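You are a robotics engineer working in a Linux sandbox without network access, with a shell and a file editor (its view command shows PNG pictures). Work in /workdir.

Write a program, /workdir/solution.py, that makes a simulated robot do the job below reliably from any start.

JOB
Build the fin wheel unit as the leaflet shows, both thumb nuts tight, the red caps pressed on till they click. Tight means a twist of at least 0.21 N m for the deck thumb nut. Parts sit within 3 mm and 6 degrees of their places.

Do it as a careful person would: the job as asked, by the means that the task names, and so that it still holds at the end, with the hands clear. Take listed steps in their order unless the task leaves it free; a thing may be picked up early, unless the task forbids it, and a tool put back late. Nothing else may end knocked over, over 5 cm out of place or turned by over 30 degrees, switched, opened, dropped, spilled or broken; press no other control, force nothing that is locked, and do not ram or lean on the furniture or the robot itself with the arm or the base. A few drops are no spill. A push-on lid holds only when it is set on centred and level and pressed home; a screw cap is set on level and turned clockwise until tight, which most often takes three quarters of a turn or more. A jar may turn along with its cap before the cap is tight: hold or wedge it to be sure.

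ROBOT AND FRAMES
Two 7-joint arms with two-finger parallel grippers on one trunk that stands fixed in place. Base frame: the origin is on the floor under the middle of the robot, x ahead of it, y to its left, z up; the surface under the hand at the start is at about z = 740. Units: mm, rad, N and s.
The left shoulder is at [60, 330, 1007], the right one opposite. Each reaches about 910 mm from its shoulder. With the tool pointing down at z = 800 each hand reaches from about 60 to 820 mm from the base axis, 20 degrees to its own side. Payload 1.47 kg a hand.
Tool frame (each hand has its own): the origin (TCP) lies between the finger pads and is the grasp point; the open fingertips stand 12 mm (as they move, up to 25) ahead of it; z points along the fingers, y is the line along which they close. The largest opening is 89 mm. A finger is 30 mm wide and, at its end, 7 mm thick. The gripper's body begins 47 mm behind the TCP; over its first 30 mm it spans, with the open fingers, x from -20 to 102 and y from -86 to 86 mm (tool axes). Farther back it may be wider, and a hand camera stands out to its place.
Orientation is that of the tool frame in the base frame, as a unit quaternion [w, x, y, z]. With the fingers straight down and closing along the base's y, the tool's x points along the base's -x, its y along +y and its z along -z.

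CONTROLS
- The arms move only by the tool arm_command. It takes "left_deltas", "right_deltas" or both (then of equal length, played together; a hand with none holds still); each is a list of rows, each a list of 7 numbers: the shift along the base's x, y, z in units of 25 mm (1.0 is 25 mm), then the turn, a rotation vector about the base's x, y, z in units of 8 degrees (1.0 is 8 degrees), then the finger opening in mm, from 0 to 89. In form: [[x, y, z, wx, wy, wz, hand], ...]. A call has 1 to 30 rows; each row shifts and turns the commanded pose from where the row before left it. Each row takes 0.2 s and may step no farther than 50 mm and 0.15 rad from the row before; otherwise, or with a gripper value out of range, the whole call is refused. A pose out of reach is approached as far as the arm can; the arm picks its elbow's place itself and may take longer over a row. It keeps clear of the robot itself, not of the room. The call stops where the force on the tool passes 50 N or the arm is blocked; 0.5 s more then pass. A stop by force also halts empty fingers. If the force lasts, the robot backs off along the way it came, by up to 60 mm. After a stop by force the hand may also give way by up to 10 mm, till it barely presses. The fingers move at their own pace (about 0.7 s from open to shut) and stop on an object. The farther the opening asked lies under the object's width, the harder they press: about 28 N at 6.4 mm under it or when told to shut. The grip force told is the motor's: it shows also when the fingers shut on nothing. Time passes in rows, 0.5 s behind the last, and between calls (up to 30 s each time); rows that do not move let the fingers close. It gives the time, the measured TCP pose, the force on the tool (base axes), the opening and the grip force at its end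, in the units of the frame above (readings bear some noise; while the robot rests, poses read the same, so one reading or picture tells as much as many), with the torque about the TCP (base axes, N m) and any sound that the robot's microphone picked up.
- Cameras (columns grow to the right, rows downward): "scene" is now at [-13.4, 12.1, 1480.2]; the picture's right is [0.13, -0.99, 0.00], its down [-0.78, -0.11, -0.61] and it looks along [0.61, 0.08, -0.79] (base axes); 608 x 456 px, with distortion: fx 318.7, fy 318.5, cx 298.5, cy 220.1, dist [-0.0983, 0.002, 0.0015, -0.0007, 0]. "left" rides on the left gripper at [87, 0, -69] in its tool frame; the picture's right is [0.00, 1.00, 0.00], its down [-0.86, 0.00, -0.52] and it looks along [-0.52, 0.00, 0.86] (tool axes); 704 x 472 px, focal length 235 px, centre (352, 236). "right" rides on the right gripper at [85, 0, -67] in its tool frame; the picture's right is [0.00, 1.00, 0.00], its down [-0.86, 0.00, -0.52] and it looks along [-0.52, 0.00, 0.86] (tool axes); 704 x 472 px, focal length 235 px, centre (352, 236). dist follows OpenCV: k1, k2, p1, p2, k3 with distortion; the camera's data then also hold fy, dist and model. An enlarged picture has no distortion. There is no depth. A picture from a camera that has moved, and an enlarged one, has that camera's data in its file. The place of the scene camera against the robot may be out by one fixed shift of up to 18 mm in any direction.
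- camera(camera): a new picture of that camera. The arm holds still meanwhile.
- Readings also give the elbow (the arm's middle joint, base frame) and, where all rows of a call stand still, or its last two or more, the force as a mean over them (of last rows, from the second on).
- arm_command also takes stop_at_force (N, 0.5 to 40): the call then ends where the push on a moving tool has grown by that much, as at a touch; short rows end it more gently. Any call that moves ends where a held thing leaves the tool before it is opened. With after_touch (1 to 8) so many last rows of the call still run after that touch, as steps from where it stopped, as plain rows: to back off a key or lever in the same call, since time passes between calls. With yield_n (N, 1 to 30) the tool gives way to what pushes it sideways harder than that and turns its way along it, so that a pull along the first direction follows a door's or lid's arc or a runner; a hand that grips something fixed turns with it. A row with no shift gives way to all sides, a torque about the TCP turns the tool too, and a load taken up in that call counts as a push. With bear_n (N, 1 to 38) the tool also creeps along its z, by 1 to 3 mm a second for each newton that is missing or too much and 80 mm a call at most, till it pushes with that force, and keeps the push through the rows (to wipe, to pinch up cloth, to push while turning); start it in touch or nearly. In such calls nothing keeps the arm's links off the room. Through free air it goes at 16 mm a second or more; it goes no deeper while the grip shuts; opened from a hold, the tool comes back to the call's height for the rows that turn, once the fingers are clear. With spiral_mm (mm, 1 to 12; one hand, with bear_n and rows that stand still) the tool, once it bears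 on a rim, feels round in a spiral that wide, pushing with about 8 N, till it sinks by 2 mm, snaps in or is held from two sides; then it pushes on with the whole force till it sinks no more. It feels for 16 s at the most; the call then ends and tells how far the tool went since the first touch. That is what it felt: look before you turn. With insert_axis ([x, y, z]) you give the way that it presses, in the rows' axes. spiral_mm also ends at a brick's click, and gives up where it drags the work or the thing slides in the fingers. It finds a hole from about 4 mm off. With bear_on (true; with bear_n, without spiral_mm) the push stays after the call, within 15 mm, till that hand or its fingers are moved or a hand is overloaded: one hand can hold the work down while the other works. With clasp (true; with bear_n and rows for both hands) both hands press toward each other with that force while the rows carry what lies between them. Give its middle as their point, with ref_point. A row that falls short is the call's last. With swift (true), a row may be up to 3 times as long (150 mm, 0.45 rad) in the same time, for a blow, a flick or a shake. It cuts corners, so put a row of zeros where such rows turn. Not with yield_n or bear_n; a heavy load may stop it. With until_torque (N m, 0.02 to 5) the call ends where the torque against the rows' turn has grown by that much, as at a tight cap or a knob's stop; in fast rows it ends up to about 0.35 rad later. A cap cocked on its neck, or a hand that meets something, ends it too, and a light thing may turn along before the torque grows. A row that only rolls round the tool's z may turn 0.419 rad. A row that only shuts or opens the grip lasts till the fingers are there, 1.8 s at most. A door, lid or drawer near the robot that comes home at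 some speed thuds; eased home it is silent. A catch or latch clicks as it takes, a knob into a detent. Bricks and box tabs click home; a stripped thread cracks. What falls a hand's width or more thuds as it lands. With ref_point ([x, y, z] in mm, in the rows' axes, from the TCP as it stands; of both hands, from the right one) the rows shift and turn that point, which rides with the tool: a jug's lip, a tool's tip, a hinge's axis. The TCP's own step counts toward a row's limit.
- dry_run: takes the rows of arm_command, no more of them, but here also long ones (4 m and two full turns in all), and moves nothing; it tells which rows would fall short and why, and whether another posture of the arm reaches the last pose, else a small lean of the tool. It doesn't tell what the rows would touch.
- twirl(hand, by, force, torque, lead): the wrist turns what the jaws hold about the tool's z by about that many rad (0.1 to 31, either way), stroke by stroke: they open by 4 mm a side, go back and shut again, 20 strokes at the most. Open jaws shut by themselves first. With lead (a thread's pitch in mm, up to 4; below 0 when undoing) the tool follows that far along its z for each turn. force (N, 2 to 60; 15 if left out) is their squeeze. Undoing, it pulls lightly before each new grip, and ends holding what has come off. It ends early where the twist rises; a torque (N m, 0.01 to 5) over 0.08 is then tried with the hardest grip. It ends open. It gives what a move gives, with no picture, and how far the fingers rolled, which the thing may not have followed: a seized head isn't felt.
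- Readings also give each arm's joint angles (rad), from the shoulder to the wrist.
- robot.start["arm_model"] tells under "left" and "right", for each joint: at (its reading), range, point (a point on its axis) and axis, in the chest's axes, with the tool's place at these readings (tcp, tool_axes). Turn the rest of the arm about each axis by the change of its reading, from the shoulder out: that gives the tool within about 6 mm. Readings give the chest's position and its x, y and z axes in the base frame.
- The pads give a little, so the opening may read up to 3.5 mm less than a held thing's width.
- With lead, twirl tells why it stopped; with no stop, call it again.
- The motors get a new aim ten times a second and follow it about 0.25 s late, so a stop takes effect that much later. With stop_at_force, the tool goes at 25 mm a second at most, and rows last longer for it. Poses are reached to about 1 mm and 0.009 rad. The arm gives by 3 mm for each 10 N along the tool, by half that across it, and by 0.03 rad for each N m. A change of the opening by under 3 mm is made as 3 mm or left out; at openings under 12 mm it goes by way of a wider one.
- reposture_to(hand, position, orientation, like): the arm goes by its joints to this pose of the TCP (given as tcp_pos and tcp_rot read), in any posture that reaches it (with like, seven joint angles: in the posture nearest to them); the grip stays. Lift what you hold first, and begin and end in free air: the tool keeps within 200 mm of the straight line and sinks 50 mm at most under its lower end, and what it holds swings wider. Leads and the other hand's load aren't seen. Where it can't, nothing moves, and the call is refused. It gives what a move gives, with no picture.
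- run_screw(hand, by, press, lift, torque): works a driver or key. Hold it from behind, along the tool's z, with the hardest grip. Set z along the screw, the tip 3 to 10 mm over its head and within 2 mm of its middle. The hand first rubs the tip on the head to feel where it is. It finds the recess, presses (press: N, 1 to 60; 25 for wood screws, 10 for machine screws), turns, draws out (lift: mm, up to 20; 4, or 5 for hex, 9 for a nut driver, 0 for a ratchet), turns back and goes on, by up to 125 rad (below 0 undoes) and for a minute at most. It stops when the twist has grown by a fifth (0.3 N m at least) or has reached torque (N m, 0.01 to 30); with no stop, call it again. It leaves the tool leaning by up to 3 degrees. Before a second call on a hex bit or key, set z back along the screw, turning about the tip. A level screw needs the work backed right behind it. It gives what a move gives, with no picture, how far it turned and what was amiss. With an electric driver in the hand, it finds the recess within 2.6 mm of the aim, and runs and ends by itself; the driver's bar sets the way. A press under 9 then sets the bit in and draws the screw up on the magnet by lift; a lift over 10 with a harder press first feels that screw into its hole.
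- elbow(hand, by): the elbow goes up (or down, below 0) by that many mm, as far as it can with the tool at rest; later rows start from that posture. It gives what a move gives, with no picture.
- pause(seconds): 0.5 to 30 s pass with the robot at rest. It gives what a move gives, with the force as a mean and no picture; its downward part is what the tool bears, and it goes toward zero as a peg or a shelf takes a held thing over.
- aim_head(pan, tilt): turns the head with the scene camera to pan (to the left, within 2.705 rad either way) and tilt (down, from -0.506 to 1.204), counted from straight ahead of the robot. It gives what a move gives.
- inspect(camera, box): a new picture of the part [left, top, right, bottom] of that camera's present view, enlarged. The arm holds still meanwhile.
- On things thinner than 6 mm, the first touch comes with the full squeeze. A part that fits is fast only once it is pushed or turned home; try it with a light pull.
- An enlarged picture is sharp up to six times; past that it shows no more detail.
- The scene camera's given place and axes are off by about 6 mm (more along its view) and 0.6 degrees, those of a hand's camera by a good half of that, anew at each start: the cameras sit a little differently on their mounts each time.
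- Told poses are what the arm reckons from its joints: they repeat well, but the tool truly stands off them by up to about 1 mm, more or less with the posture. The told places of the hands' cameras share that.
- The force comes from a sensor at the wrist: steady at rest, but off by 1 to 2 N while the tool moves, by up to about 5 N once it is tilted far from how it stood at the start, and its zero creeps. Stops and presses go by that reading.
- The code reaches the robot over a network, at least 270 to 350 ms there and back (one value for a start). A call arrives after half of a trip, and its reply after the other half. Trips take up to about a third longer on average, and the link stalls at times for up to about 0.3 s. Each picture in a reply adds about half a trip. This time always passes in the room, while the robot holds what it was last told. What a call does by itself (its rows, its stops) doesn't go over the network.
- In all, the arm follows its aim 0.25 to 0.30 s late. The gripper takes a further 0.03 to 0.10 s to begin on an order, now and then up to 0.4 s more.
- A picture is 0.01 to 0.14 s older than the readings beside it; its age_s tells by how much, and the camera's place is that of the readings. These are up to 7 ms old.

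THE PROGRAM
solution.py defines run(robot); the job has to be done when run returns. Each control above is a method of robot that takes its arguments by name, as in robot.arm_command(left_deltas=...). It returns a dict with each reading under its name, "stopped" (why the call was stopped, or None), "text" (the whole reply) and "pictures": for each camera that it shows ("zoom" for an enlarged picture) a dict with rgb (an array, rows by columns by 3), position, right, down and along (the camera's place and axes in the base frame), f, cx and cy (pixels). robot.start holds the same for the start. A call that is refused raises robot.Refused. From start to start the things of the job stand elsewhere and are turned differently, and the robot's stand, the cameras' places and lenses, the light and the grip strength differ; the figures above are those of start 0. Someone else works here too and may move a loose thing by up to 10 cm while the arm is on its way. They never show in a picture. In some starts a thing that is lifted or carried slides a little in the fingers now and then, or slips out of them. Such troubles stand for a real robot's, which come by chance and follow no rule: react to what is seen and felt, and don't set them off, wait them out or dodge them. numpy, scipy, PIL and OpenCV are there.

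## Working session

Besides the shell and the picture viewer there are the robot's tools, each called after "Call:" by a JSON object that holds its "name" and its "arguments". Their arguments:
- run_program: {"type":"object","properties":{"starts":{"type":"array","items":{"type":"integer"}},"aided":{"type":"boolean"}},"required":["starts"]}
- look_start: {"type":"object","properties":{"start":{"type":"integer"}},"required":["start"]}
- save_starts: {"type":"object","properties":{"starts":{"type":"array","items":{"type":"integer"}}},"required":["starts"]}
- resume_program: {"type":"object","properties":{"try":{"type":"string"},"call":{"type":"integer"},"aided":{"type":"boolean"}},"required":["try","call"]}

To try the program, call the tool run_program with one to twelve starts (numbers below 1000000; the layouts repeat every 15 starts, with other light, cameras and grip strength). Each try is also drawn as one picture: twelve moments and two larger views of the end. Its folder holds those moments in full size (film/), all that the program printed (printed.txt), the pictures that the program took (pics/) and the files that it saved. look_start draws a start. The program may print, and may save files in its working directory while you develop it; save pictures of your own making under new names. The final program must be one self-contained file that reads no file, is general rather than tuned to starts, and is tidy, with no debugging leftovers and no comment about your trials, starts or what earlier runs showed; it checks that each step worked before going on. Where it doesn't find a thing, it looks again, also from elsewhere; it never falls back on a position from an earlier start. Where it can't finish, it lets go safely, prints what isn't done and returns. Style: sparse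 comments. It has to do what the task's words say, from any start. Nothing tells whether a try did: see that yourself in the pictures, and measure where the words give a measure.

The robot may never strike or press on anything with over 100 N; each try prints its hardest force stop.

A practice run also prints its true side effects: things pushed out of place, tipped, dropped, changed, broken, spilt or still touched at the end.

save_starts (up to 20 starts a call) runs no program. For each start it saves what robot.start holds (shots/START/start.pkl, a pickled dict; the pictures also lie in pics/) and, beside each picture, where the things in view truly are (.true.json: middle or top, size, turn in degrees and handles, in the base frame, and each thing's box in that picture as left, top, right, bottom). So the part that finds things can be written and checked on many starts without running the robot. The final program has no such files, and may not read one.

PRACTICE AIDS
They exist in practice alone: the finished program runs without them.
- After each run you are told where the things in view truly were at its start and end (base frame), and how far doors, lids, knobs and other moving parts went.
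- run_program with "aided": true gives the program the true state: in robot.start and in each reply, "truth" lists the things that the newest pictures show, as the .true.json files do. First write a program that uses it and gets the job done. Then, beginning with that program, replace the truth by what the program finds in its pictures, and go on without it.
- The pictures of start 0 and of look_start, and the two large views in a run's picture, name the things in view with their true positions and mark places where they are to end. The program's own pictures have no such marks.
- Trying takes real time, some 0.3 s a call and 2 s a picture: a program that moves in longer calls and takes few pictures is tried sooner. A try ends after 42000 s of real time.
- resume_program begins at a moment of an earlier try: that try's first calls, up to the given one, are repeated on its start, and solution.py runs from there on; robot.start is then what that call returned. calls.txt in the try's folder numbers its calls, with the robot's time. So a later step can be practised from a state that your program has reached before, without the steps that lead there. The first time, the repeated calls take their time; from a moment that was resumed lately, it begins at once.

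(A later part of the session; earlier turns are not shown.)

```bash
cd /workdir && cat src/e_job.py
```

```text
# ---------------------------------------------------------------- the job

INSIDE_X = 650.0
ATTEMPTS = 8
NUT_TORQUE, NUT_PITCH, CAP_FORCE = 0.33, 1.25, 41.0
STEPS = ([(IDLER, IDLER_PIN, COLLAR_Z)] + [(GEAR, c, COLLAR_Z) for c in SHAFTS] + [(PLATE, (0, 0), POST_Z)]
         + [(NUT, c, NUT_Z) for c in POSTS]
         + [(GREY_WHEEL, c, WHEEL_Z) for c in SHAFTS if c[1] > 0]
         + [(GOLD_WHEEL, c, WHEEL_Z) for c in SHAFTS if c[1] < 0] + [(CAP, c, CAP_Z) for c in SHAFTS])
PIN_TOP = {IDLER: IDLER_PIN_Z, NUT: STUD_Z}
RESTS_HIGH = {NUT: 7.3, CAP: 2.0}     # above its seat, before it is screwed or pressed home


class Job:
    def __init__(self, robot):
        self.robot = robot
        self.arms = [Arm(robot, "left"), Arm(robot, "right")]
        self.head_mount = np.zeros(6)
        self.base = self.table = self.outside = None
        self.built, self.loose = [], []     # in the unit's frame; in the base frame

    # ---- looking

    def zoom(self, camera, box):
        reply = self.robot.inspect(camera=camera, box=[int(round(b)) for b in box])
        dbg_truth(reply)  #dbg
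        return reply["pictures"]["zoom"]

    def look(self, arm, middle, radius):
        """An enlarged picture of a ball round a point, from the hand's camera."""
        pos, axes = arm.camera()
        local = (middle - pos) @ axes
        lens = self.robot.start["pictures"][arm.side]
        size = np.array(lens["rgb"].shape[1::-1])
        depth = max(local[2], 30.0)
        half = size / 2 * np.clip(2.2 * radius * lens["f"] * np.linalg.norm(local) / depth ** 2 / size[1], 0.2, 0.98)
        centre = np.clip(lens["f"] * local[:2] / depth + (lens["cx"], lens["cy"]), half, size - half)
        return View(self.zoom(arm.side, [*(centre - half), *(centre + half)]), arm.mount, (arm.pos, arm.axes, arm.width))

    def head_views(self, points, half=(112, 84)):
        self.use(None)
        self.robot.aim_head(pan=0.0, tilt=0.85)
        wide = View(self.robot.camera(camera="scene")["pictures"]["scene"], self.head_mount)
        centres = np.clip(wide.project(np.array(points, float)), half, wide.size - half)
        return [View(self.zoom("scene", [*(c - half), *(c + half)]), self.head_mount) for c in centres]

    def find_base(self):
        """Finds the base and adjusts all three cameras on its pins."""
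        for half in ((112, 84), (160, 120), (280, 210)):
            views = self.head_views([(650, y, TABLE_Z) for y in (0, 300, -300)], half)
            self.base = Map(views, (400, -500), (950, 500)).base()
            if self.base:
                break
        else:
            raise Trouble("the base is not in sight")
        for arm in self.arms:
            self.use(arm)
            seen = []
            for roll, more in ((0, 0), (75, 0), (0, 25), (-75, 0), (-40, 15), (40, 15), (0, 12)):
                arm.move(*arm.viewpoint(self.base.point(35 * UP), roll, more))
                seen.append(self.look(arm, self.base.point(35 * UP), 95))
                if len(seen) >= 4:
                    mount, base, good = calibrate(seen, self.base, arm.mount, (50, 50, 0.7, 10))
                    dbg('cal', arm.side, mount, base.pos, round(base.yaw, 2), good)  #dbg
                    if good >= 4:
                        break
            if good < 3:
                raise Trouble("the base's pins can't be made out")
            arm.mount, arm.base, self.base = mount, base, base
        self.head_mount = calibrate(views[:1], self.base, self.head_mount, (0, 0, 0, 0))[0]

    def needed(self):
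        return [shape for shape, _, _ in STEPS[len(self.built):]]

    def missing(self, shape):
        return self.needed().count(shape) > sum(part.shape is shape for part in self.loose)

    def parts_in(self, views):
        """A map of the table from these views, and the loose parts on it."""
        middle = self.base.pos[:2]
        table = Map(views, middle - (330, 720), middle + (400, 720), self.fixtures(self.base))
        if self.outside is None:
            self.outside = table.surroundings(self.base)
        free = ~table.grown(self.outside, 8) & ~table.near(self.base, 4)
        plate = table.plate(~self.outside & ~table.near(self.base, 0)) if PLATE in self.needed() else None
        if plate:
            free &= ~table.near(plate, 10)
        return table, table.small_parts(free, [s for s in SMALL_PARTS if s in self.needed()]) + [plate] * bool(plate)

    def survey(self):
        """Lists the loose parts from the head's camera; those that the unit hides are remembered."""
        self.table, found = self.parts_in(self.head_views([(650, self.base.pos[1] + y, TABLE_Z) for y in (0, 380, -380)]))
        unseen = self.table.grown(self.table.seen(8) < 0.5, 14) & ~self.table.near(self.base, 0)
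        hidden = [p for p in self.loose if unseen[self.table.cell(p.pos)] and all(f.gap(p.pos) > 8 for f in found)]
        self.loose = found + [Part(p.shape, p.pos, p.axes, 0.7) for p in hidden]
        dbg('survey', ' '.join('%s:%d,%d' % (p.shape.name[:3], *p.pos[:2]) for p in self.loose), len(hidden))  #dbg

    def search(self, shape):
        """Looks over the table with the hands' cameras till all parts of that shape are found."""
        for x, y in ((110, 0), (40, 300), (40, -300), (-170, 200), (-170, -200)):
            if self.missing(shape):
                target = self.base.pos + (x, y, 0)
                arm = min(self.arms, key=lambda a: apart(a.shoulder, target))
                self.use(arm)
                self.travel(arm, *arm.viewpoint(target + 70 * UP, 0, 15))
                found = self.parts_in([self.look(arm, target, 300)])[1]
                dbg('SEARCH', x, y, ' '.join('%s:%d,%d' % (p.shape.name[:3], *p.pos[:2]) for p in found))  #dbg
                self.loose += [f for f in found if f.shape is shape
                               and all(p.gap(f.pos) > 8 for p in self.loose if p.shape is shape)]

    def fixtures(self, base):
        return [base] + [part.carried_by(base) for part in self.built]

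    def room(self):
        return Room(self.fixtures(self.base) + self.loose, self.table, self.outside, self.base)

    def sight_unit(self, arm, view, near):
        """The base as this picture shows it; the near part may hide some of its pins."""
        if near.shape is PLATE:
            return arm.base
        edges = BASE.edges[BASE.edges[:, 2] > POST_Z * (PLATE not in self.needed())]
        guess = Part(Shape("unit", edges, BASE.solids), arm.base.pos, arm.base.axes)
        others = self.fixtures(arm.base)[1:] + [near]
        found = refine(view, guess, (0.7, 0.7, 0.2, 0, 0, 0.1), others=others, reaches=(1.5, 1, 0.6))
        dbg('  unit', found.pos - guess.pos, round(found.yaw - guess.yaw, 2), round(found.fit, 2), unhidden(view, guess, others).sum())  #dbg
        return Part(BASE, found.pos, found.axes) if found.fit > 0.5 else arm.base

    def sight_part(self, arm, part, within):
        """Places a loose part exactly, and from afar its neighbours too."""
        view = self.look(arm, part.point(UP * part.shape.height / 2), 60 + part.shape.radius)
        others = self.fixtures(arm.base)
        found = locate(view, part, within, others)
        dbg('  sight', found.shape.name, found.pos, round(found.yaw, 1), round(found.fit, 2), dbg_true(found))  #dbg
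        dbg_keep('sight', view, found)  #dbg
        if found.fit < 0.45:
            dbg_pic(view, [found], others)  #dbg
            self.loose.remove(part)
            raise Trouble(f"the {part.shape.name} is not where it was seen")
        part.pos, part.axes, part.fit, part.exact = found.pos, found.axes, 1.0, True
        for other in self.loose:
            if not other.exact and other.gap(part.pos) < 70:
                better = locate(view, other, within, others)
                if better.fit > 0.6:
                    other.pos, other.axes = better.pos, better.axes

    def sight_held(self, arm, view):
        guess = arm.held.carried_by(arm)
        frame = spin(heading(arm.axes[:, 1]) + 90)
        found = refine(view, guess, (1, 1, 0.7, 0, 0.3, 3 * (guess.shape.period > 0)), frame, reaches=(2, 1, 0.5))
        slid = locate_slid(view, guess, frame)
        for p in (found, slid): dbg('  held', (p.pos - guess.pos) @ frame, np.degrees(turn_of(p.axes @ guess.axes.T)) @ frame, round(p.fit, 2), arm.width, dbg_true(p))  #dbg
        dbg_keep('held', view, guess)  #dbg
        if slid.fit > max(found.fit + 0.25, 0.6):
            found = slid
            dbg('  SLID')  #dbg
        dbg_pic(view, [found])  #dbg
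        arm.held = found.seen_from(arm)

    def go_and_see(self, place):
        """Takes a hand's camera to where it sees a place on the unit."""
        arm = min(self.arms, key=lambda a: (a.parked, apart(a.shoulder, self.base.pos)))
        self.use(arm)
        arm.opening = OPEN
        self.travel(arm, *arm.viewpoint(arm.base.point(at_height(place.pos, 60)), 0, 10))
        return arm

    def sight_hexagon(self, place):
        """The spin, in the unit, of the drive gear that takes a wheel."""
        arm = self.go_and_see(place)
        gear = Part(GEAR_TOP, arm.base.point(at_height(place.pos, COLLAR_Z)))
        found = locate(self.look(arm, gear.point(46 * UP), 20), gear, 1.5, freedom=(0.5, 0.5, 0.3, 0, 0, 5))
        dbg('  gear', found.pos - gear.pos, round(found.yaw, 1), round(found.fit, 2), dbg_true(Part(GEAR, found.pos, found.axes)))  #dbg
        return found.seen_from(arm.base).axes

    def sight_seat(self, arm, place):
        """The part on this place's pin, in the unit's frame, or None."""
        seat = place.carried_by(arm.base)
        view = self.look(arm, seat.point(UP * 10), 70)
        base = self.sight_unit(arm, view, seat)
        highest = PIN_TOP.get(place.shape, SHAFT_Z) - place.pos[2] + 2
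        found = locate_on_pin(view, place.carried_by(base), self.fixtures(base)[1:], highest)
        dbg('  placed', found.seen_from(base).pos - place.pos, round(found.fit, 2), dbg_true(found)); dbg_keep('placed', view, found)  #dbg
        return found.seen_from(base) if found.fit > 0.55 else None

    # ---- moving

    def park(self, arm):
        self.travel(arm, np.array([400.0, arm.sign * 610, 960]), tool_axes(arm.sign * 40))
        if arm.twisted():
            arm.untwist()

    def use(self, chosen):
        """Parks the arms but the chosen one."""
        for arm in self.arms:
            if not arm.parked and (arm is not chosen or arm.twisted()):
                self.park(arm)
            arm.parked = arm is not chosen

    def travel(self, arm, pos, axes):
        """Goes to a pose at carrying height, turning only well in front of the leaflet."""
        if apart(arm.pos, pos) > 40 or not arm.is_at(arm.pos, axes, 1, 40):
            for p, a in ((arm.aim, arm.aim_axes), (pos, axes)):
                if p[0] > INSIDE_X + 10:
                    arm.move([INSIDE_X, p[1], p[2]], a)
        arm.move(pos, axes)

    def approach(self, arm, pos, axes):
        """Travels to a pose that has to be reached."""
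        self.travel(arm, pos, axes)
        if not arm.is_at(pos, axes, 3, 1.5) and arm.twisted():
            self.park(arm)
            self.travel(arm, pos, axes)
        self.check_arrival(arm, pos, axes)

    def check_arrival(self, arm, pos, axes):
        if not arm.is_at(pos, axes, 3, 1.5):
            arm.reach -= 5
            raise Trouble(f"the {arm.side} arm falls short")

    def rise(self, arm):
        lowest = (arm.aim + hand_points(arm.width) @ arm.axes.T)[:, 2].min()
        if arm.held:
            lowest = min(lowest, arm.held.carried_by(arm).pos[2])
        if lowest < CARRY_Z - 2:
            arm.shift(UP * (CARRY_Z - lowest), step=15)

    def lower(self, arm, pos, axes, step, force):
        """Goes down through what should be free air."""
        if arm.move(pos, axes, step, stop_at_force=force):
            raise Trouble("the hand met something")
        self.check_arrival(arm, pos, axes)

    def hover(self, grip):
        self.use(grip.arm)
        grip.arm.opening = grip.part.shape.grip + 2 * PLAY
        pos, axes = grip_pose(grip.part, grip.yaw, grip.tilt)
        self.approach(grip.arm, pos + UP * max(CARRY_Z - grip.part.pos[2], grip.part.shape.height + 10), axes)

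    def take(self, grip):
        arm, part = grip.arm, grip.part
        self.hover(grip)
        pos, axes = grip_pose(part, grip.yaw, grip.tilt)
        above = UP * (part.shape.height - part.shape.tips + 8)
        self.lower(arm, pos + above, axes, 8, 8)
        self.sight_part(arm, part, 3)
        pos, axes = grip_pose(part, grip.yaw, grip.tilt)
        arm.move(pos + above, axes, step=5)
        self.lower(arm, pos, axes, 3, 6)
        arm.fingers(0)
        dbg('  shut', arm.width, arm.pos - pos, arm.force, np.round(arm.joints[:3], 1))  #dbg
        if not -4.5 < arm.width - part.shape.grip < 2:
            arm.fingers(part.shape.grip + 2 * PLAY)
            raise Trouble("the grip missed")
        arm.held = part.seen_from(arm)
        arm.held.pos[1] -= arm.held.point(UP * part.shape.height / 2)[1]
        arm.source = part if part.pos[2] < TABLE_Z + 5 else None
        self.loose.remove(part)

    def pose_for(self, arm, part):
        """The tool's pose that has the held part in this pose."""
        axes = part.axes @ arm.held.axes.T
        return part.pos - axes @ arm.held.pos, axes

    def bring(self, arm, seat):
        """Carries the held part over its seat and looks at it there."""
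        self.rise(arm)
        pos, axes = self.pose_for(arm, seat)
        self.approach(arm, pos + UP * (CARRY_Z - seat.pos[2]), axes)
        view = self.look(arm, at_height(seat.pos, CARRY_Z - 25), 85)
        self.sight_held(arm, view)
        return view

    def short_of(self, arm, seat):
        return arm.held.carried_by(arm).pos[2] - seat.pos[2]

    def insert(self, arm, seat):
        """Lowers the held part over its pin till it rests. Where it catches, it is wiggled under a light push."""
        rest = RESTS_HIGH.get(seat.shape, 0)
        pos, axes = self.pose_for(arm, seat)
        above = pos + UP * (TABLE_Z + PIN_TOP.get(seat.shape, SHAFT_Z) + 4 - seat.pos[2])
        arm.move(above + 4 * UP, axes, step=5)
        self.check_arrival(arm, above + 4 * UP, axes)
        zero, caught = arm.force, 0
        for _ in range(25):
            before, load = self.short_of(arm, seat), arm.force - zero
            if not caught:
                arm.shift(-UP * (before - rest + 4), step=2, stop_at_force=6)
            else:
                side = 0.15 * at_height(load, 0) - UP * np.clip((13 - load[2]) / 2, -2, 3)
                swing = np.radians(min(caught, 5)) * UP
                stir = [min(0.15 * (caught - 1), 0.8) * spin(45 * k)[0] for k in range(8)]
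                arm.send([(side / 8 + d, k * swing) for d, k in zip(stir, (1, 1, -1, -1, -1, -1, 1, 1))],
                         ref_point=list(arm.held.carried_by(arm).pos - arm.pos))
            dbg('  push', caught, round(self.short_of(arm, seat), 1), (arm.pos - pos)[:2], arm.force - zero)  #dbg
            if self.short_of(arm, seat) < rest + 1.2:
                return
            caught = 0 if caught and (arm.force - zero)[2] < 2 and before - self.short_of(arm, seat) > 1.5 else caught + 1
            if caught > 9:
                break
        raise Trouble(f"the {seat.shape.name} does not go in")

    def let_go(self, arm):
        """Takes the push off the held part, opens the hand and lifts it clear."""
        if np.linalg.norm(arm.aim - arm.pos) > 2:
            arm.move(arm.pos, step=3)
        opening, arm.held = arm.held.shape.grip + 2 * PLAY, None
        arm.fingers(opening)
        self.rise(arm)

    def tighten(self, arm):
        """Screws the held nut down till the twist reaches the torque."""
        arm.move(arm.pos - UP, step=3)
        arm.held = None
        for _ in range(7):
            reply = arm.read(self.robot.twirl(hand=arm.side, by=31, force=15, torque=NUT_TORQUE, lead=NUT_PITCH))
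            dbg('  twirl', arm.pos, dbg_text(reply))  #dbg
            if reply["stopped"]:
                break
        arm.opening = arm.width
        arm.trust_reading(1.0)
        self.rise(arm)
        if "torque asked for" not in str(reply["stopped"]):
            raise Trouble("the nut did not come tight")

    def press(self, arm, seat):
        """Presses a cap with the shut fingertips till it clicks."""
        yaw = heading(arm.aim_axes[:, 1]) + 90
        tilt = next((t for t in TILTS if arm.spare_reach(seat.pos + 70 * UP, tool_axes(yaw, t)) > 8), TILTS[-1])
        axes, tips = tool_axes(yaw, tilt), (-13 * bool(tilt), 0, tip_ahead(0))
        arm.opening = 0.0
        arm.move(seat.pos + UP * (CAP.height + 12) - axes @ tips, axes, step=10)
        zero = arm.force
        arm.shift(-16 * UP, step=2, stop_at_force=5)
        for _ in range(20):
            load, height = arm.force - zero, arm.point(tips)[2] - seat.pos[2] - CAP.height
            if load[2] > (15 if arm.clicked else CAP_FORCE) or height < -4:
                break
            arm.shift(0.15 * at_height(load, 0) - UP * np.clip((CAP_FORCE + 3 - load[2]) / 4, 1.5, 5), step=1.5)
        dbg('  press', _, height, arm.force - zero, arm.clicked)  #dbg
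        arm.move(arm.pos + 12 * UP, step=5)
        arm.fingers(50)
        self.rise(arm)
        if not arm.clicked and abs(height) > 1.0:
            raise Trouble("the cap did not click")

    def set_down(self, arm, spot):
        self.bring(arm, spot)
        pos, axes = self.pose_for(arm, spot)
        self.lower(arm, pos + 12 * UP, axes, 8, 6)
        arm.move(pos - 5 * UP, axes, step=1, stop_at_force=4)
        dbg('  staged', self.short_of(arm, spot), arm.force)  #dbg
        self.let_go(arm)
        self.loose.append(Part(spot.shape, spot.pos, spot.axes, 1.0))

    # ---- deciding

    def free_spots(self, room, part):
        """Places on the table that have room for the part, the best first."""
        spots = [Part(part.shape, np.array([x, y, TABLE_Z], float), part.axes)
                 for x in range(460, 581, 20) for y in range(-400, 401, 20)]
        gaps = np.min([t.gap(np.array([s.pos for s in spots])) for t in room.things if t is not part], axis=0)
        gaps -= part.shape.radius
        order = np.argsort([0.1 * abs(s.pos[1]) - min(g, 50) for s, g in zip(spots, gaps)])
        return [spots[k] for k in order if gaps[k] > 8]

    def choose(self, place):
        """The best grip on a part for this place, and the spot where it has to stop over, if any."""
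        parts = [p for p in self.loose if p.shape is place.shape]
        if not parts:
            raise Trouble(f"no {place.shape.name} is in sight")
        seat, room = place.carried_by(self.base), self.room()
        tilts = (0,) if place.shape is NUT else TILTS
        grips = [plan_grip(room, self.arms, p, seat, tilts, place.exact and (p.exact or p.shape is PLATE)) for p in parts]
        if any(grips):
            return max(filter(None, grips), key=lambda g: g.score + 10 * g.part.fit + 2 * g.part.exact), None
        for part in parts:
            for spot in self.free_spots(room, part)[:25]:
                grip = plan_grip(room, self.arms, part, spot, TILTS, False)
                if grip and plan_grip(room, self.arms, spot, seat, tilts, False):
                    return grip, spot
        raise Trouble(f"no hand gets at the {place.shape.name}")

    def fetch(self, place):
        """Takes a part for this place, by way of a stopover if need be. Gives the grip."""
        for _ in range(6):
            grip, spot = self.choose(place)
            if not grip.part.exact:
                self.hover(grip)
                self.sight_part(grip.arm, grip.part, 11)
                continue
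            dbg('STEP', len(self.built), place.shape.name, grip.arm.side, grip.tilt, round(grip.yaw), round(grip.turned), round(grip.score, 1), spot and spot.pos)  #dbg
            self.take(grip)
            if not spot:
                return grip
            self.set_down(grip.arm, Part(spot.shape, spot.pos, spin(grip.part.yaw + grip.turned)))
        raise Trouble(f"no grip suits the {place.shape.name}")

    def put_on(self, place):
        """Fetches a part and sets it on its pin. Gives the arm, which still holds it, and the seat."""
        if place.shape in (GREY_WHEEL, GOLD_WHEEL):
            place.axes, place.exact = self.sight_hexagon(place), True
        grip = self.fetch(place)
        arm, yaw = grip.arm, grip.part.yaw + grip.turned
        seat = place.carried_by(arm.base)
        seat.axes = spin(yaw + wrap(seat.yaw - yaw, place.shape.period) if place.exact else yaw)
        view = self.bring(arm, seat)
        if place.shape is NUT and lean_of(arm.held.carried_by(arm).axes) > 2.5:
            raise Trouble("the nut hangs askew")
        seat.pos = self.sight_unit(arm, view, arm.held.carried_by(arm)).point(place.pos)
        arm.clicked = False
        self.insert(arm, seat)
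        return arm, seat

    def take_on_pin(self, place, found):
        """Grips a nut or a cap that rests on its pin. Gives the arm and the seat."""
        part = found.carried_by(self.base)
        grip = plan_grip(self.room(), self.arms, part, part, (0,) if place.shape is NUT else TILTS, False)
        if not grip:
            raise Trouble(f"no hand gets at the {place.shape.name}")
        self.loose.append(part)
        self.take(grip)
        return grip.arm, Part(place.shape, at_height(part.pos, TABLE_Z + place.pos[2]))

    def recover(self, place):
        """Empties the hands and takes stock. Gives the part if it is found resting in its place."""
        for arm in self.arms:
            self.rise(arm)
        self.survey()
        for arm in self.arms:
            if arm.held:
                self.put_back(arm)
        if self.missing(place.shape):
            found = self.sight_seat(self.go_and_see(place), place)
            if found and found.pos[2] - place.pos[2] < RESTS_HIGH.get(place.shape, 0) + 3:
                return found
            if found:
                self.loose.append(found.carried_by(self.base))
                self.loose[-1].fit = 2.0
            self.search(place.shape)
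        return None

    def put_back(self, arm):
        part, room = arm.held.carried_by(arm), self.room()
        spots = [arm.source] * bool(arm.source) + self.free_spots(room, Part(part.shape, part.pos, spin(part.yaw)))
        for spot in spots:
            if all(t.gap(spot.pos) > spot.shape.radius + 2 for t in room.things):
                self.use(arm)
                self.set_down(arm, spot)
                return
        raise Trouble(f"there is no room for the {part.shape.name}")

    def fit(self, place, resting):
        """Fits a part, or finishes one that rests in its place, and checks it."""
        if resting and place.shape not in RESTS_HIGH:
            return
        arm, seat = self.take_on_pin(place, resting) if resting else self.put_on(place)
        if place.shape is NUT:
            self.tighten(arm)
        else:
            self.let_go(arm)
        if place.shape is CAP:
            self.press(arm, seat)
        found = self.sight_seat(arm, place)
        if not found or found.pos[2] - place.pos[2] > 3:
            raise Trouble(f"the {place.shape.name} is not seen in its place")

    def step(self, place):
        for attempt in range(ATTEMPTS):
            try:
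                self.fit(place, self.recover(place) if attempt else None)
                self.built.append(place)
                return
            except Trouble as trouble:
                print("Looking again:", trouble)
                dbg('RETRY', trouble)  #dbg
        raise Trouble(f"the {place.shape.name} could not be fitted")

    def build(self):
        for arm in self.arms:
            arm.move([470, arm.sign * 380, 1000], tool_axes(arm.sign * 100))
        self.find_base()
        self.survey()
        for shape, centre, height in STEPS:
            self.step(Part(shape, at_height(centre, height), spin(90), exact=shape is PLATE))

    def withdraw(self):
        """Puts down what is still held and takes the hands away."""
        for arm in self.arms:
            self.rise(arm)
            if arm.held:
                self.put_back(arm)
        self.use(None)


def run(robot):
    job = Job(robot)
    for task in (job.build, job.withdraw):
        try:
            task()
        except (Trouble, robot.Refused) as trouble:
            print("Stopped:", trouble)
            dbg('GAVE UP', trouble)  #dbg
    left = [shape.name for shape in job.needed()]
    print("Not fitted: " + ", ".join(left) if left else "The fin wheel unit is built.")
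```

```bash
cd /workdir && cat dev/dbg.py dev/build.py dev/ed.py dev/sum.sh dev/common.py dev/x_nut.py; ls runs | tail -30; ls
```

```text
np.set_printoptions(precision=2, suppress=True, linewidth=200)
_log = open("dbg.txt", "w"); _truth = {}; _pics = []
def dbg(*a):
    _log.write(" ".join(map(str, a)) + "\n"); _log.flush()
def dbg_truth(reply):
    t = reply.get('truth')
    if t: _truth['t'] = t
def dbg_true(p):
    n = {'thumb nut': 'deck thumb nut'}.get(p.shape.name, p.shape.name)
    c = [t for t in _truth.get('t', []) if t['name'] == n]
    if not c: return ''
    t = min(c, key=lambda t: np.linalg.norm(p.point(UP * p.shape.height / 2) - t['centre']))
    return f"| true {np.array(t['centre']) - p.point(UP * p.shape.height / 2)} dyaw {wrap(t['yaw'] - p.yaw, p.shape.period or 1e-9):.1f} tilt {t['tilt']} z {t['foot_top_z']}"
def dbg_pic(view, parts, others=()):
    im = (255 * (np.clip(view.image, 0, 255)[..., ::-1] / 255.) ** .6).astype('u1').copy()
    for p in parts:
        for u in view.project(p.point(p.shape.edges[unhidden(view, p, [o for o in others if o is not p]), :3])):
            cv2.circle(im, (int(u[0] * 16), int(u[1] * 16)), 10, (0, 0, 255) if p.shape.name != 'wheel cap' else (255, 255, 0), -1, cv2.LINE_AA, 4)
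    _pics.append(1); cv2.imwrite(f"v{len(_pics):03d}.jpg", im); dbg('  pic', len(_pics))
def dbg_text(reply):
    return ' ; '.join(l for l in reply['text'].splitlines() if not l.startswith(('left_', 'right_', 'chest', 'head', 'time', 'left joints', 'right joints')))
def dbg_keep(tag, view, part):
    import pickle
    with open('views.pkl', 'ab') as f:
        pickle.dump(dict(tag=tag, name=part.shape.name, pos=part.pos, axes=part.axes, fit=part.fit, rgb=np.clip(view.image + .5, 0, 255).astype('u1'),
                         cam=(view.pos, view.axes, view.f, view.centre), hand=view.hand, truth=_truth.get('t')), f)
import sys,glob
final='final' in sys.argv
parts=[open(f).read().rstrip('\n') for f in sorted(glob.glob('/workdir/src/*.py'))]
if not final: parts.insert(1,open('/workdir/dev/dbg.py').read())
s='\n\n\n'.join(p.lstrip('\n') for p in parts)+'\n'
if final: s=''.join(l for l in s.splitlines(True) if '#dbg' not in l)
for a in sys.argv[1:]:
    if a.endswith('.py'): s+=open(a).read()
open('/workdir/solution.py','w').write(s); compile(s,'s','exec'); print(len(s.splitlines()),'lines')
def sub(f,a,b):
    f='/workdir/src/'+f; s=open(f).read(); assert s.count(a)==1,(f,s.count(a),a); open(f,'w').write(s.replace(a,b))
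def cut(f,a,b,new):
    f='/workdir/src/'+f; s=open(f).read(); i=s.index(a); j=s.index(b,i+1) if b else len(s); open(f,'w').write(s[:i]+new+s[j:])
for f in runs/$1*/dbg.txt; do echo "== ${f:5:14} steps $(grep -c STEP $f) caught $(grep push $f | awk '{print $2}' | sort -n | tail -1) stop $(grep -c staged $f) untw $(grep -c UNTWIST $f) $(tail -1 $(dirname $f)/printed.txt | cut -c1-50)"; grep -E "RETRY|STOP|OFF|HEARD|SHORT|SLID|SEARCH|GAVE" $f | cut -c1-150 | head -${2:-6}; done
import pickle,glob,sys,time,json
for f in sorted(glob.glob('/workdir/src/*.py')): exec(compile(open(f).read(),f,'exec'),globals())
def dbg(*a): pass
dbg_pic=dbg_true=dbg_truth=dbg_keep=dbg_text=dbg
NAME={'drive gear':GEAR,'idler gear':IDLER,'pulling wheel':GREY_WHEEL,'sealing wheel':GOLD_WHEEL,'deck thumb nut':NUT,'wheel cap':CAP,'deck plate':PLATE}
def mkview(l,mount=np.zeros(6)): return View(l['pic'],mount,(l['pos'],l['axes'],l['opening']) if l['cam']!='scene' else None)
def overlay(view,parts,zoom=2,half=None,others=(),gamma=.6):
    im=(255*(np.clip(view.image,0,255)[...,::-1]/255.)**gamma).astype('u1'); im=cv2.resize(im,None,fx=zoom,fy=zoom,interpolation=cv2.INTER_CUBIC)
    for p in parts:
        uv=(view.project(p.point(p.shape.edges[unhidden(view,p,others),:3]))+.5)*zoom-.5
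        for u in uv: cv2.circle(im,(int(u[0]*16),int(u[1]*16)),12,(0,0,255) if p.shape is not CAP else (255,255,0),-1,cv2.LINE_AA,4)
    if half:
        c=(view.project(parts[0].point(UP*parts[0].shape.height/2))*zoom); r=int(half*view.scale(parts[0].pos)*zoom)
        im=cv2.resize(cv2.getRectSubPix(im,(2*r,2*r),(float(c[0]),float(c[1]))),(380,380),interpolation=cv2.INTER_AREA)
    return im
def sheet(ims,n,path):
    ims=list(ims)
    while len(ims)%n: ims.append(ims[0]*0)
    cv2.imwrite(path,np.vstack([np.hstack(ims[i:i+n]) for i in range(0,len(ims),n)]))
np.set_printoptions(precision=2,suppress=True,linewidth=200)
def classim(view):
    m=view.colours(); im=np.zeros(view.image.shape,'u1')
    for k,c in dict(red=(0,0,255),gold=(0,190,255),blue=(255,80,0),green=(0,110,0),light=(255,255,255),dark=(30,30,30)).items(): im[m[k]]=c
    return im
BYNAME={s.name:s for s in SMALL_PARTS+[PLATE]}
def kept(pattern):
    for f in sorted(glob.glob(f'/workdir/runs/{pattern}/views.pkl')):
        with open(f,'rb') as h:
            while True:
                try: d=pickle.load(h)
                except EOFError: break
                v=View.__new__(View); v.pos,v.axes,v.f,v.centre=d['cam']; v.image=d['rgb'].astype('f4'); v.size=np.array(v.image.shape[1::-1]); v.hand=d['hand']
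                d['view']=v; d['run']=f.split('/')[-2]; d['part']=Part(BYNAME[d['name']],d['pos'],d['axes'],d['fit']); yield d
def loadpic(path):
    j=json.load(open(path[:-4]+'.json')); j={k:(np.array(v) if isinstance(v,list) else v) for k,v in j.items()}
    j['rgb']=cv2.imread(path)[...,::-1].copy(); return j


def run(robot):
    s = robot.start
    side = min(('left', 'right'), key=lambda k: abs(s[k + '_tcp_pos'][0] - 675))
    def yaw():
        t = robot.inspect(camera=side, box=[300, 200, 400, 300])['truth']
        return [x['yaw'] for x in t if 'nut' in x['name'] and abs(x['centre'][1] + 60) < 9]
    def show(tag, r, y=True): dbg(tag, np.array(r[side + '_ft_torque'])[2], round(np.degrees(r[side + '_joint angles'][6]), 1), y and yaw(), dbg_text(r)[:110])
    def go(rows, **k): return robot.arm_command(**{side + '_deltas': rows}, **k)
    go([[0, 0, 0, 0, 0, 1, 40]] * 24)
    go([[0] * 7])
    show('turn', go([[0, 0, -.001, 0, 0, -1, 0]] * 22))
    for k in range(16):
        show('step', go([[0, 0, 0, 0, 0, -.125, 0]]))
    go([[0] * 6 + [40]]); go([[0, 0, 0, 0, 0, 1, 40]] * 15)
    for k in range(3):
        show('tw', robot.twirl(hand=side, by=6, force=60, torque=.33))
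    for k in range(3):
        go([[0, 0, 0, 0, 0, 1, 40]] * 12 if k else [[0] * 6 + [40]]); go([[0] * 7])
        show('swift', go([[0, 0, 0, 0, 0, -3, 0]] * 4, swift=True)); go([[0] * 6 + [40]])
    go([[0] * 7])
    for k in range(3):
        show('shake', go([[0, 0, 0, 0, 0, -1.5, 0], [0] * 7, [0, 0, 0, 0, 0, -1.5, 0], [0] * 7], swift=True))
    go([[0] * 6 + [40]])
015_start2
015_start3
015_start4
015_start5
015_start6
016_start1
017_start10
017_start11
017_start12
017_start13
017_start14
017_start7
017_start8
017_start9
018_start11
019_start11
022_start11
022_start12
022_start14
022_start15
022_start16
022_start18
022_start19
022_start20
022_start21
022_start8
023_start19
024_start19
025_start19
026_start19
dev
pics
runs
shots
solution.py
src
src_017
start0
```

View /workdir/start0/pics/000_scene.png

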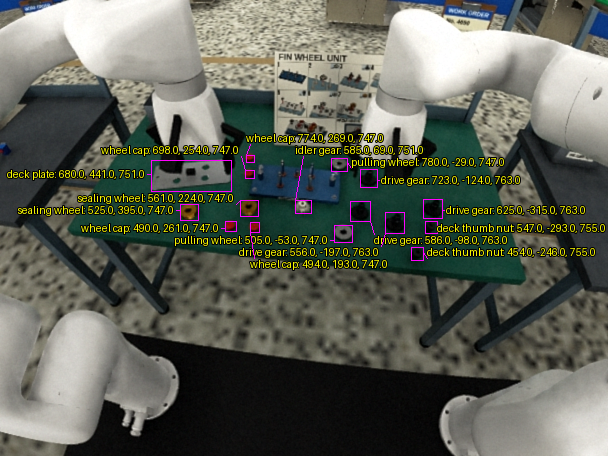

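```bash
cd /workdir && for r in 023 024 025 026; do echo == $r; cut -c1-230 runs/${r}_start19/dbg.txt | head -40; done; grep -h twirl runs/022*/dbg.txt | cut -c1-260 | tail -50
```

```text
== 023
start [674.8 -60.  830. ] [0.4 0.  0.4] [0.02 0.07 0.03] 41.6 0.0 0.661 fingers rolled: 3.63 ; strokes: 4 ; stopped: it turns too hard, or the strokes slip, at about 0.26 N m
shut [674.8 -60.  830.1] [0.5 0.2 0.4] [-0.09  0.11  0.09] 28.2 22.5 0.661 
turn [674.8 -60.  830.1] [ 0.8 -0.3  0.4] [0.09 0.11 0.19] 28.2 22.9 0.689 
turn [674.8 -60.  830. ] [ 0.8 -0.2  0.3] [0.07 0.1  0.19] 28.2 22.9 0.721 
turn [674.8 -60.  830. ] [ 0.8 -0.1  0.3] [0.03 0.11 0.17] 27.5 23.0 0.75 
turn [674.9 -60.  830. ] [1.2 0.2 0.3] [0.01 0.12 0.17] 27.5 22.6 0.784 
turn [674.8 -60.  830. ] [ 0.3 -0.4  0.3] [0.08 0.09 0.18] 27.5 22.8 0.812 
turn [674.8 -60.  830. ] [ 0.6 -0.4  0.4] [0.04 0.1  0.22] 27.5 22.8 0.848 
turn [674.8 -60.  830. ] [ 1.1 -0.1  0.3] [0.04 0.1  0.19] 27.5 22.5 0.88 
turn [674.8 -60.  829.9] [ 0.9 -0.3  0.4] [0.1  0.06 0.2 ] 28.2 22.9 0.913 
turn [674.8 -60.  829.9] [ 1.4 -0.1  0.3] [0.11 0.06 0.17] 28.2 23.0 0.944 
fast [675.1 -60.3 829.9] [ 1.3 -0.6  0.3] [0.1  0.04 0.15] 27.5 23.0 1.333 
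open [675.  -59.8 830.1] [ 0.4 -0.2  0.4] [0.05 0.06 0.03] 37.8 0.1 1.342 
back [674.5 -59.5 830.5] [0.4 0.  0.4] [0.01 0.07 0.04] 37.8 0.1 0.569 
shut [674.8 -59.9 830.3] [ 0.5 -0.2  0.3] [0.02 0.08 0.1 ] 27.5 23.0 0.571 
until [675.  -60.1 830.2] [ 0.  -0.6  0.3] [0.02 0.06 0.17] 28.2 22.0 1.204 
open [675.  -60.1 830.3] [ 0.4 -0.1  0.3] [0.04 0.07 0.03] 37.8 0.1 1.206 
tw [675.3 -60.5 829.7] [ 0.5 -0.1  0.3] [0.03 0.08 0.03] 41.9 0.0 0.942 fingers rolled: 6.004 ; strokes: 6
tw [675.2 -60.4 829.5] [ 0.6 -0.2  0.2] [0.03 0.09 0.03] 41.6 0.2 0.681 fingers rolled: 6.004 ; strokes: 4
tw [674.9 -60.4 829. ] [ 0.6 -0.2  0.3] [0.06 0.1  0.03] 41.9 0.0 0.405 fingers rolled: 6.004 ; strokes: 6
== 024
start [674.8 -60.  830. ] [0.4 0.  0.4] [0.02 0.07 0.03] 41.6 0.0 0.661 [(-8.0, 805.0)] fingers rolled: 3.63 ; strokes: 4 ; stopped: it turns too hard, or the strokes slip, at about 0.26 N m
until0.15 [675.1 -60.1 830. ] [1.1 0.2 0.4] [0.05 0.11 0.06] 27.5 22.9 0.803 [(-8.0, 805.0)] stopped in row 6 (right hand): the torque grew by the amount asked; the commanded pose is now the measured one
until0.19 [674.9 -60.1 829.9] [ 0.3 -0.5  0.5] [0.02 0.08 0.16] 28.2 22.6 0.922 [(-9.0, 805.0)] 
until0.22 [674.7 -60.  829.7] [ 0.  -0.4  0.8] [-0.01  0.1   0.16] 28.2 22.8 0.935 [(-9.0, 805.0)] 
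until0.25 [674.5 -59.9 830.3] [ 0.4 -0.3  0.5] [0.04 0.08 0.19] 28.2 22.9 0.942 [(-9.0, 805.0)] 
until0.28 [674.6 -59.9 829.7] [ 0.6 -0.1  0.3] [0.01 0.09 0.19] 28.2 23.2 0.939 [(-9.0, 805.0)] 
touch [675.3 -60.  845.6] [ 0.3 -0.6  1.3] [0.02 0.11 0.03] 13.4 0.1 0.695 [(-9.0, 805.0)] stopped in row 8 (right hand): the force on the tool changed by as much as was asked; the commanded pose now l
bear [677.1 -56.9 845.1] [-9.6 -2.1 30.2] [-0.25  0.51 -0.02] 14.4 1.0 0.696 [(-9.0, 805.0)] 
turn [678.9 -57.5 845.5] [-4.2 -2.1 29.6] [-0.18  0.64  0.06] 14.4 1.3 0.853 [(-11.0, 805.0)] 
turn [680.3 -59.5 845.2] [-4.3 -4.2 30.8] [-0.18  0.66  0.1 ] 14.7 3.0 1.012 [(-12.0, 805.0)] 
turn [680.9 -61.9 845.2] [-3.2 -6.2 30.9] [-0.15  0.65  0.16] 14.7 3.4 1.168 [(-14.0, 805.0)] 
turn [681.4 -65.9 845.5] [ -3.7 -10.1  30.5] [-0.17  0.63  0.21] 15.4 3.5 1.484 [(-15.0, 805.0)] 
up [675.1 -60.1 858.1] [0.5 0.  0.7] [0.02 0.08 0.02] 13.4 0.1 1.499 [(-15.0, 805.0)] 
== 025
start 830.7 0.02 41.9 0.0 161.2 [-179.0] fingers rolled: 15.708 ; strokes: 6
shut 830.9 0.02 28.2 22.8 101.9 [-179.0] 
turn 830.9 0.05 28.2 23.1 109.1 [173.0] 
turn 830.8 0.04 28.2 22.7 116.7 [165.0] 
turn 830.8 0.04 28.2 23.2 124.0 [158.0] 
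turn 830.8 0.02 28.2 23.0 131.5 [149.0] 
turn 830.8 0.03 28.2 22.6 138.7 [142.0] 
turn 830.7 0.01 28.2 23.0 146.3 [134.0] 
turn 830.7 0.0 28.2 23.8 153.6 [126.0] 
turn 830.7 0.02 28.2 22.7 160.9 [118.0] 
turn 830.6 0.03 28.2 22.7 168.4 [110.0] 
turn 830.6 0.03 28.2 23.5 175.2 [102.0] 
turn 830.6 0.02 28.2 22.5 175.2 [94.0] 
turn 830.6 0.01 27.5 22.6 175.1 [88.0] 
turn 830.5 0.0 27.5 23.2 175.6 [87.0] right hand out of reach, approached as far as the arm can: row 1 (row 1: joint 7 at its end (1 is at the shoul
turn 830.5 0.0 27.5 22.7 175.7 [87.0] right hand out of reach, approached as far as the arm can: row 1 (row 1: joint 7 at its end (1 is at the shoul
turn 830.5 0.02 27.5 22.7 175.6 [87.0] right hand out of reach, approached as far as the arm can: row 1 (row 1: joint 7 at its end (1 is at the shoul
turn 830.5 0.01 27.5 22.7 175.6 [87.0] right hand out of reach, approached as far as the arm can: row 1 (row 1: joint 7 at its end (1 is at the shoul
shut 831.1 0.0 28.2 22.3 46.7 [87.0] 
turn 831.1 0.04 28.2 23.3 54.8 [79.0] 
turn 831.1 0.03 28.2 22.5 62.9 [71.0] 
turn 831.0 0.04 28.2 23.0 70.8 [64.0] 
turn 831.0 0.04 28.2 23.2 78.8 [56.0] 
turn 831.0 0.05 28.2 22.8 86.9 [48.0] 
turn 830.9 0.05 28.2 22.0 94.8 [40.0] 
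turn 830.9 0.03 28.2 22.9 103.1 [31.0] 
turn 830.9 0.05 28.2 22.2 111.2 [23.0] 
turn 830.8 0.03 28.2 22.8 119.3 [15.0] 
turn 830.8 0.04 28.2 22.8 127.0 [8.0] 
turn 830.8 0.04 28.2 22.9 135.2 [-1.0] 
turn 830.7 0.17 28.2 23.0 142.8 [-8.0] 
turn 830.3 0.16 28.2 22.7 150.9 [-9.0] 
turn 830.3 0.2 28.2 22.8 159.2 [-9.0] 
turn 830.2 0.12 27.5 22.7 167.0 [-9.0] 
turn 830.3 0.14 28.2 23.1 175.3 [-9.0] 
shut 830.5 0.02 27.5 23.2 46.6 [-9.0] 
turn 830.6 0.21 28.2 23.2 54.7 [-9.0] 
turn 830.5 0.18 27.5 22.4 62.7 [-9.0] 
turn 830.5 0.08 28.2 23.1 70.7 [-9.0] 
turn 831.0 0.11 27.5 23.1 78.7 [-9.0] 
== 026
turn 0.05 146.4 [5.0] 
step 0.05 147.7 [4.0] 
step 0.05 148.5 [3.0] 
step 0.05 149.4 [2.0] 
step 0.04 150.3 [1.0] 
step 0.05 151.2 [0.0] 
step 0.05 152.1 [-1.0] 
step 0.07 152.9 [-1.0] 
step 0.07 153.8 [-2.0] 
step 0.11 154.8 [-3.0] 
step 0.1 155.5 [-4.0] 
step 0.15 156.6 [-5.0] 
step 0.1 157.6 [-5.0] 
step 0.08 158.5 [-6.0] 
step 0.18 159.1 [-7.0] 
step 0.2 159.9 [-7.0] 
step 0.21 160.8 [-7.0] 
tw 0.03 34.6 [-10.0] fingers rolled: 6.004 ; strokes: 4
tw 0.03 19.3 [-11.0] fingers rolled: 6.004 ; strokes: 4
tw 0.03 3.9 [-12.0] fingers rolled: 6.004 ; strokes: 4
swift 0.19 93.2 [-12.0] 
swift 0.15 93.1 [-12.0] 
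swift 0.21 93.0 [-12.0] 
shake 0.08 115.4 [-12.0] 
shake 0.17 137.4 [-12.0] 
shake 0.11 159.6 [-12.0] 
  twirl [675.3 109.6 833.3] fingers rolled: 18.85 ; strokes: 7
  twirl [674.9 111.  830. ] fingers rolled: 15.533 ; strokes: 6
  twirl [674.4 111.1 828.9] fingers rolled: 3.648 ; strokes: 4 ; stopped: the twist at the wrist rose to the torque asked for
  twirl [674.8   9.6 834.5] fingers rolled: 18.5 ; strokes: 7
  twirl [675.8  10.8 831.9] fingers rolled: 15.708 ; strokes: 6
  twirl [674.8   9.9 831.1] fingers rolled: 3.613 ; strokes: 4 ; stopped: it turns too hard, or the strokes slip, at about 0.31 N m
  twirl [675.    9.4 833.2] fingers rolled: 18.5 ; strokes: 7
  twirl [675.5   9.7 831.6] fingers rolled: 15.708 ; strokes: 6
  twirl [674.6   9.6 830.5] fingers rolled: 3.63 ; strokes: 4 ; stopped: it turns too hard, or the strokes slip, at about 0.28 N m
  twirl [674.6 210.3 834.2] fingers rolled: 18.675 ; strokes: 7
  twirl [675.1 210.  831.3] fingers rolled: 15.708 ; strokes: 6
  twirl [675.3 209.8 830.4] fingers rolled: 3.648 ; strokes: 4 ; stopped: it turns too hard, or the strokes slip, at about 0.23 N m
  twirl [675.7  10.2 834. ] fingers rolled: 18.675 ; strokes: 7
  twirl [674.3  10.2 831. ] fingers rolled: 15.533 ; strokes: 6
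  twirl [675.1   9.9 830.4] fingers rolled: 3.63 ; strokes: 4 ; stopped: the twist at the wrist rose to the torque asked for
  twirl [ 675.  -209.7  833.2] fingers rolled: 18.85 ; strokes: 7
  twirl [ 675.1 -210.1  830.2] fingers rolled: 15.708 ; strokes: 6
  twirl [ 675.8 -210.3  829.4] fingers rolled: 3.822 ; strokes: 4 ; stopped: the twist at the wrist rose to the torque asked for
  twirl [675.5 210.  834.1] fingers rolled: 18.675 ; strokes: 7
  twirl [674.7 210.  830.1] fingers rolled: 15.708 ; strokes: 6
  twirl [675.4 209.8 829. ] fingers rolled: 3.648 ; strokes: 4 ; stopped: it turns too hard, or the strokes slip, at about 0.28 N m
  twirl [674.9 159.7 833.6] fingers rolled: 18.675 ; strokes: 7
  twirl [675.  160.  830.7] fingers rolled: 15.708 ; strokes: 6
  twirl [675.  160.  829.8] fingers rolled: 3.944 ; strokes: 4 ; stopped: the twist at the wrist rose to the torque asked for
  twirl [675.  -59.6 834.1] fingers rolled: 18.675 ; strokes: 7
  twirl [675.  -60.  830.8] fingers rolled: 15.708 ; strokes: 6
  twirl [675.1 -59.9 830. ] fingers rolled: 3.63 ; strokes: 4 ; stopped: it turns too hard, or the strokes slip, at about 0.26 N m
  twirl [674.8 -59.9 834.2] fingers rolled: 7.051 ; strokes: 7 ; stopped: it turns too hard, or the strokes slip, at about 0.30 N m
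  twirl [675.7  60.5 833.2] fingers rolled: 18.675 ; strokes: 7
  twirl [675.5  60.1 830.7] fingers rolled: 15.708 ; strokes: 6
  twirl [674.6  60.3 829.1] fingers rolled: 12.566 ; strokes: 7
  twirl [675.4  60.3 829.1] fingers rolled: 3.194 ; strokes: 4 ; stopped: it turns too hard, or the strokes slip, at about 0.29 N m
  twirl [674.8 110.5 834.7] fingers rolled: 18.675 ; strokes: 7
  twirl [674.3 110.1 833.6] fingers rolled: 15.708 ; strokes: 6
  twirl [675.1 109.9 833.8] fingers rolled: 3.665 ; strokes: 4 ; stopped: the twist at the wrist rose to the torque asked for
  twirl [675.3 210.6 832.6] fingers rolled: 18.675 ; strokes: 7
  twirl [675.1 210.3 830.5] fingers rolled: 15.708 ; strokes: 6
  twirl [675.2 210.6 829.3] fingers rolled: 3.84 ; strokes: 4 ; stopped: the twist at the wrist rose to the torque asked for
```

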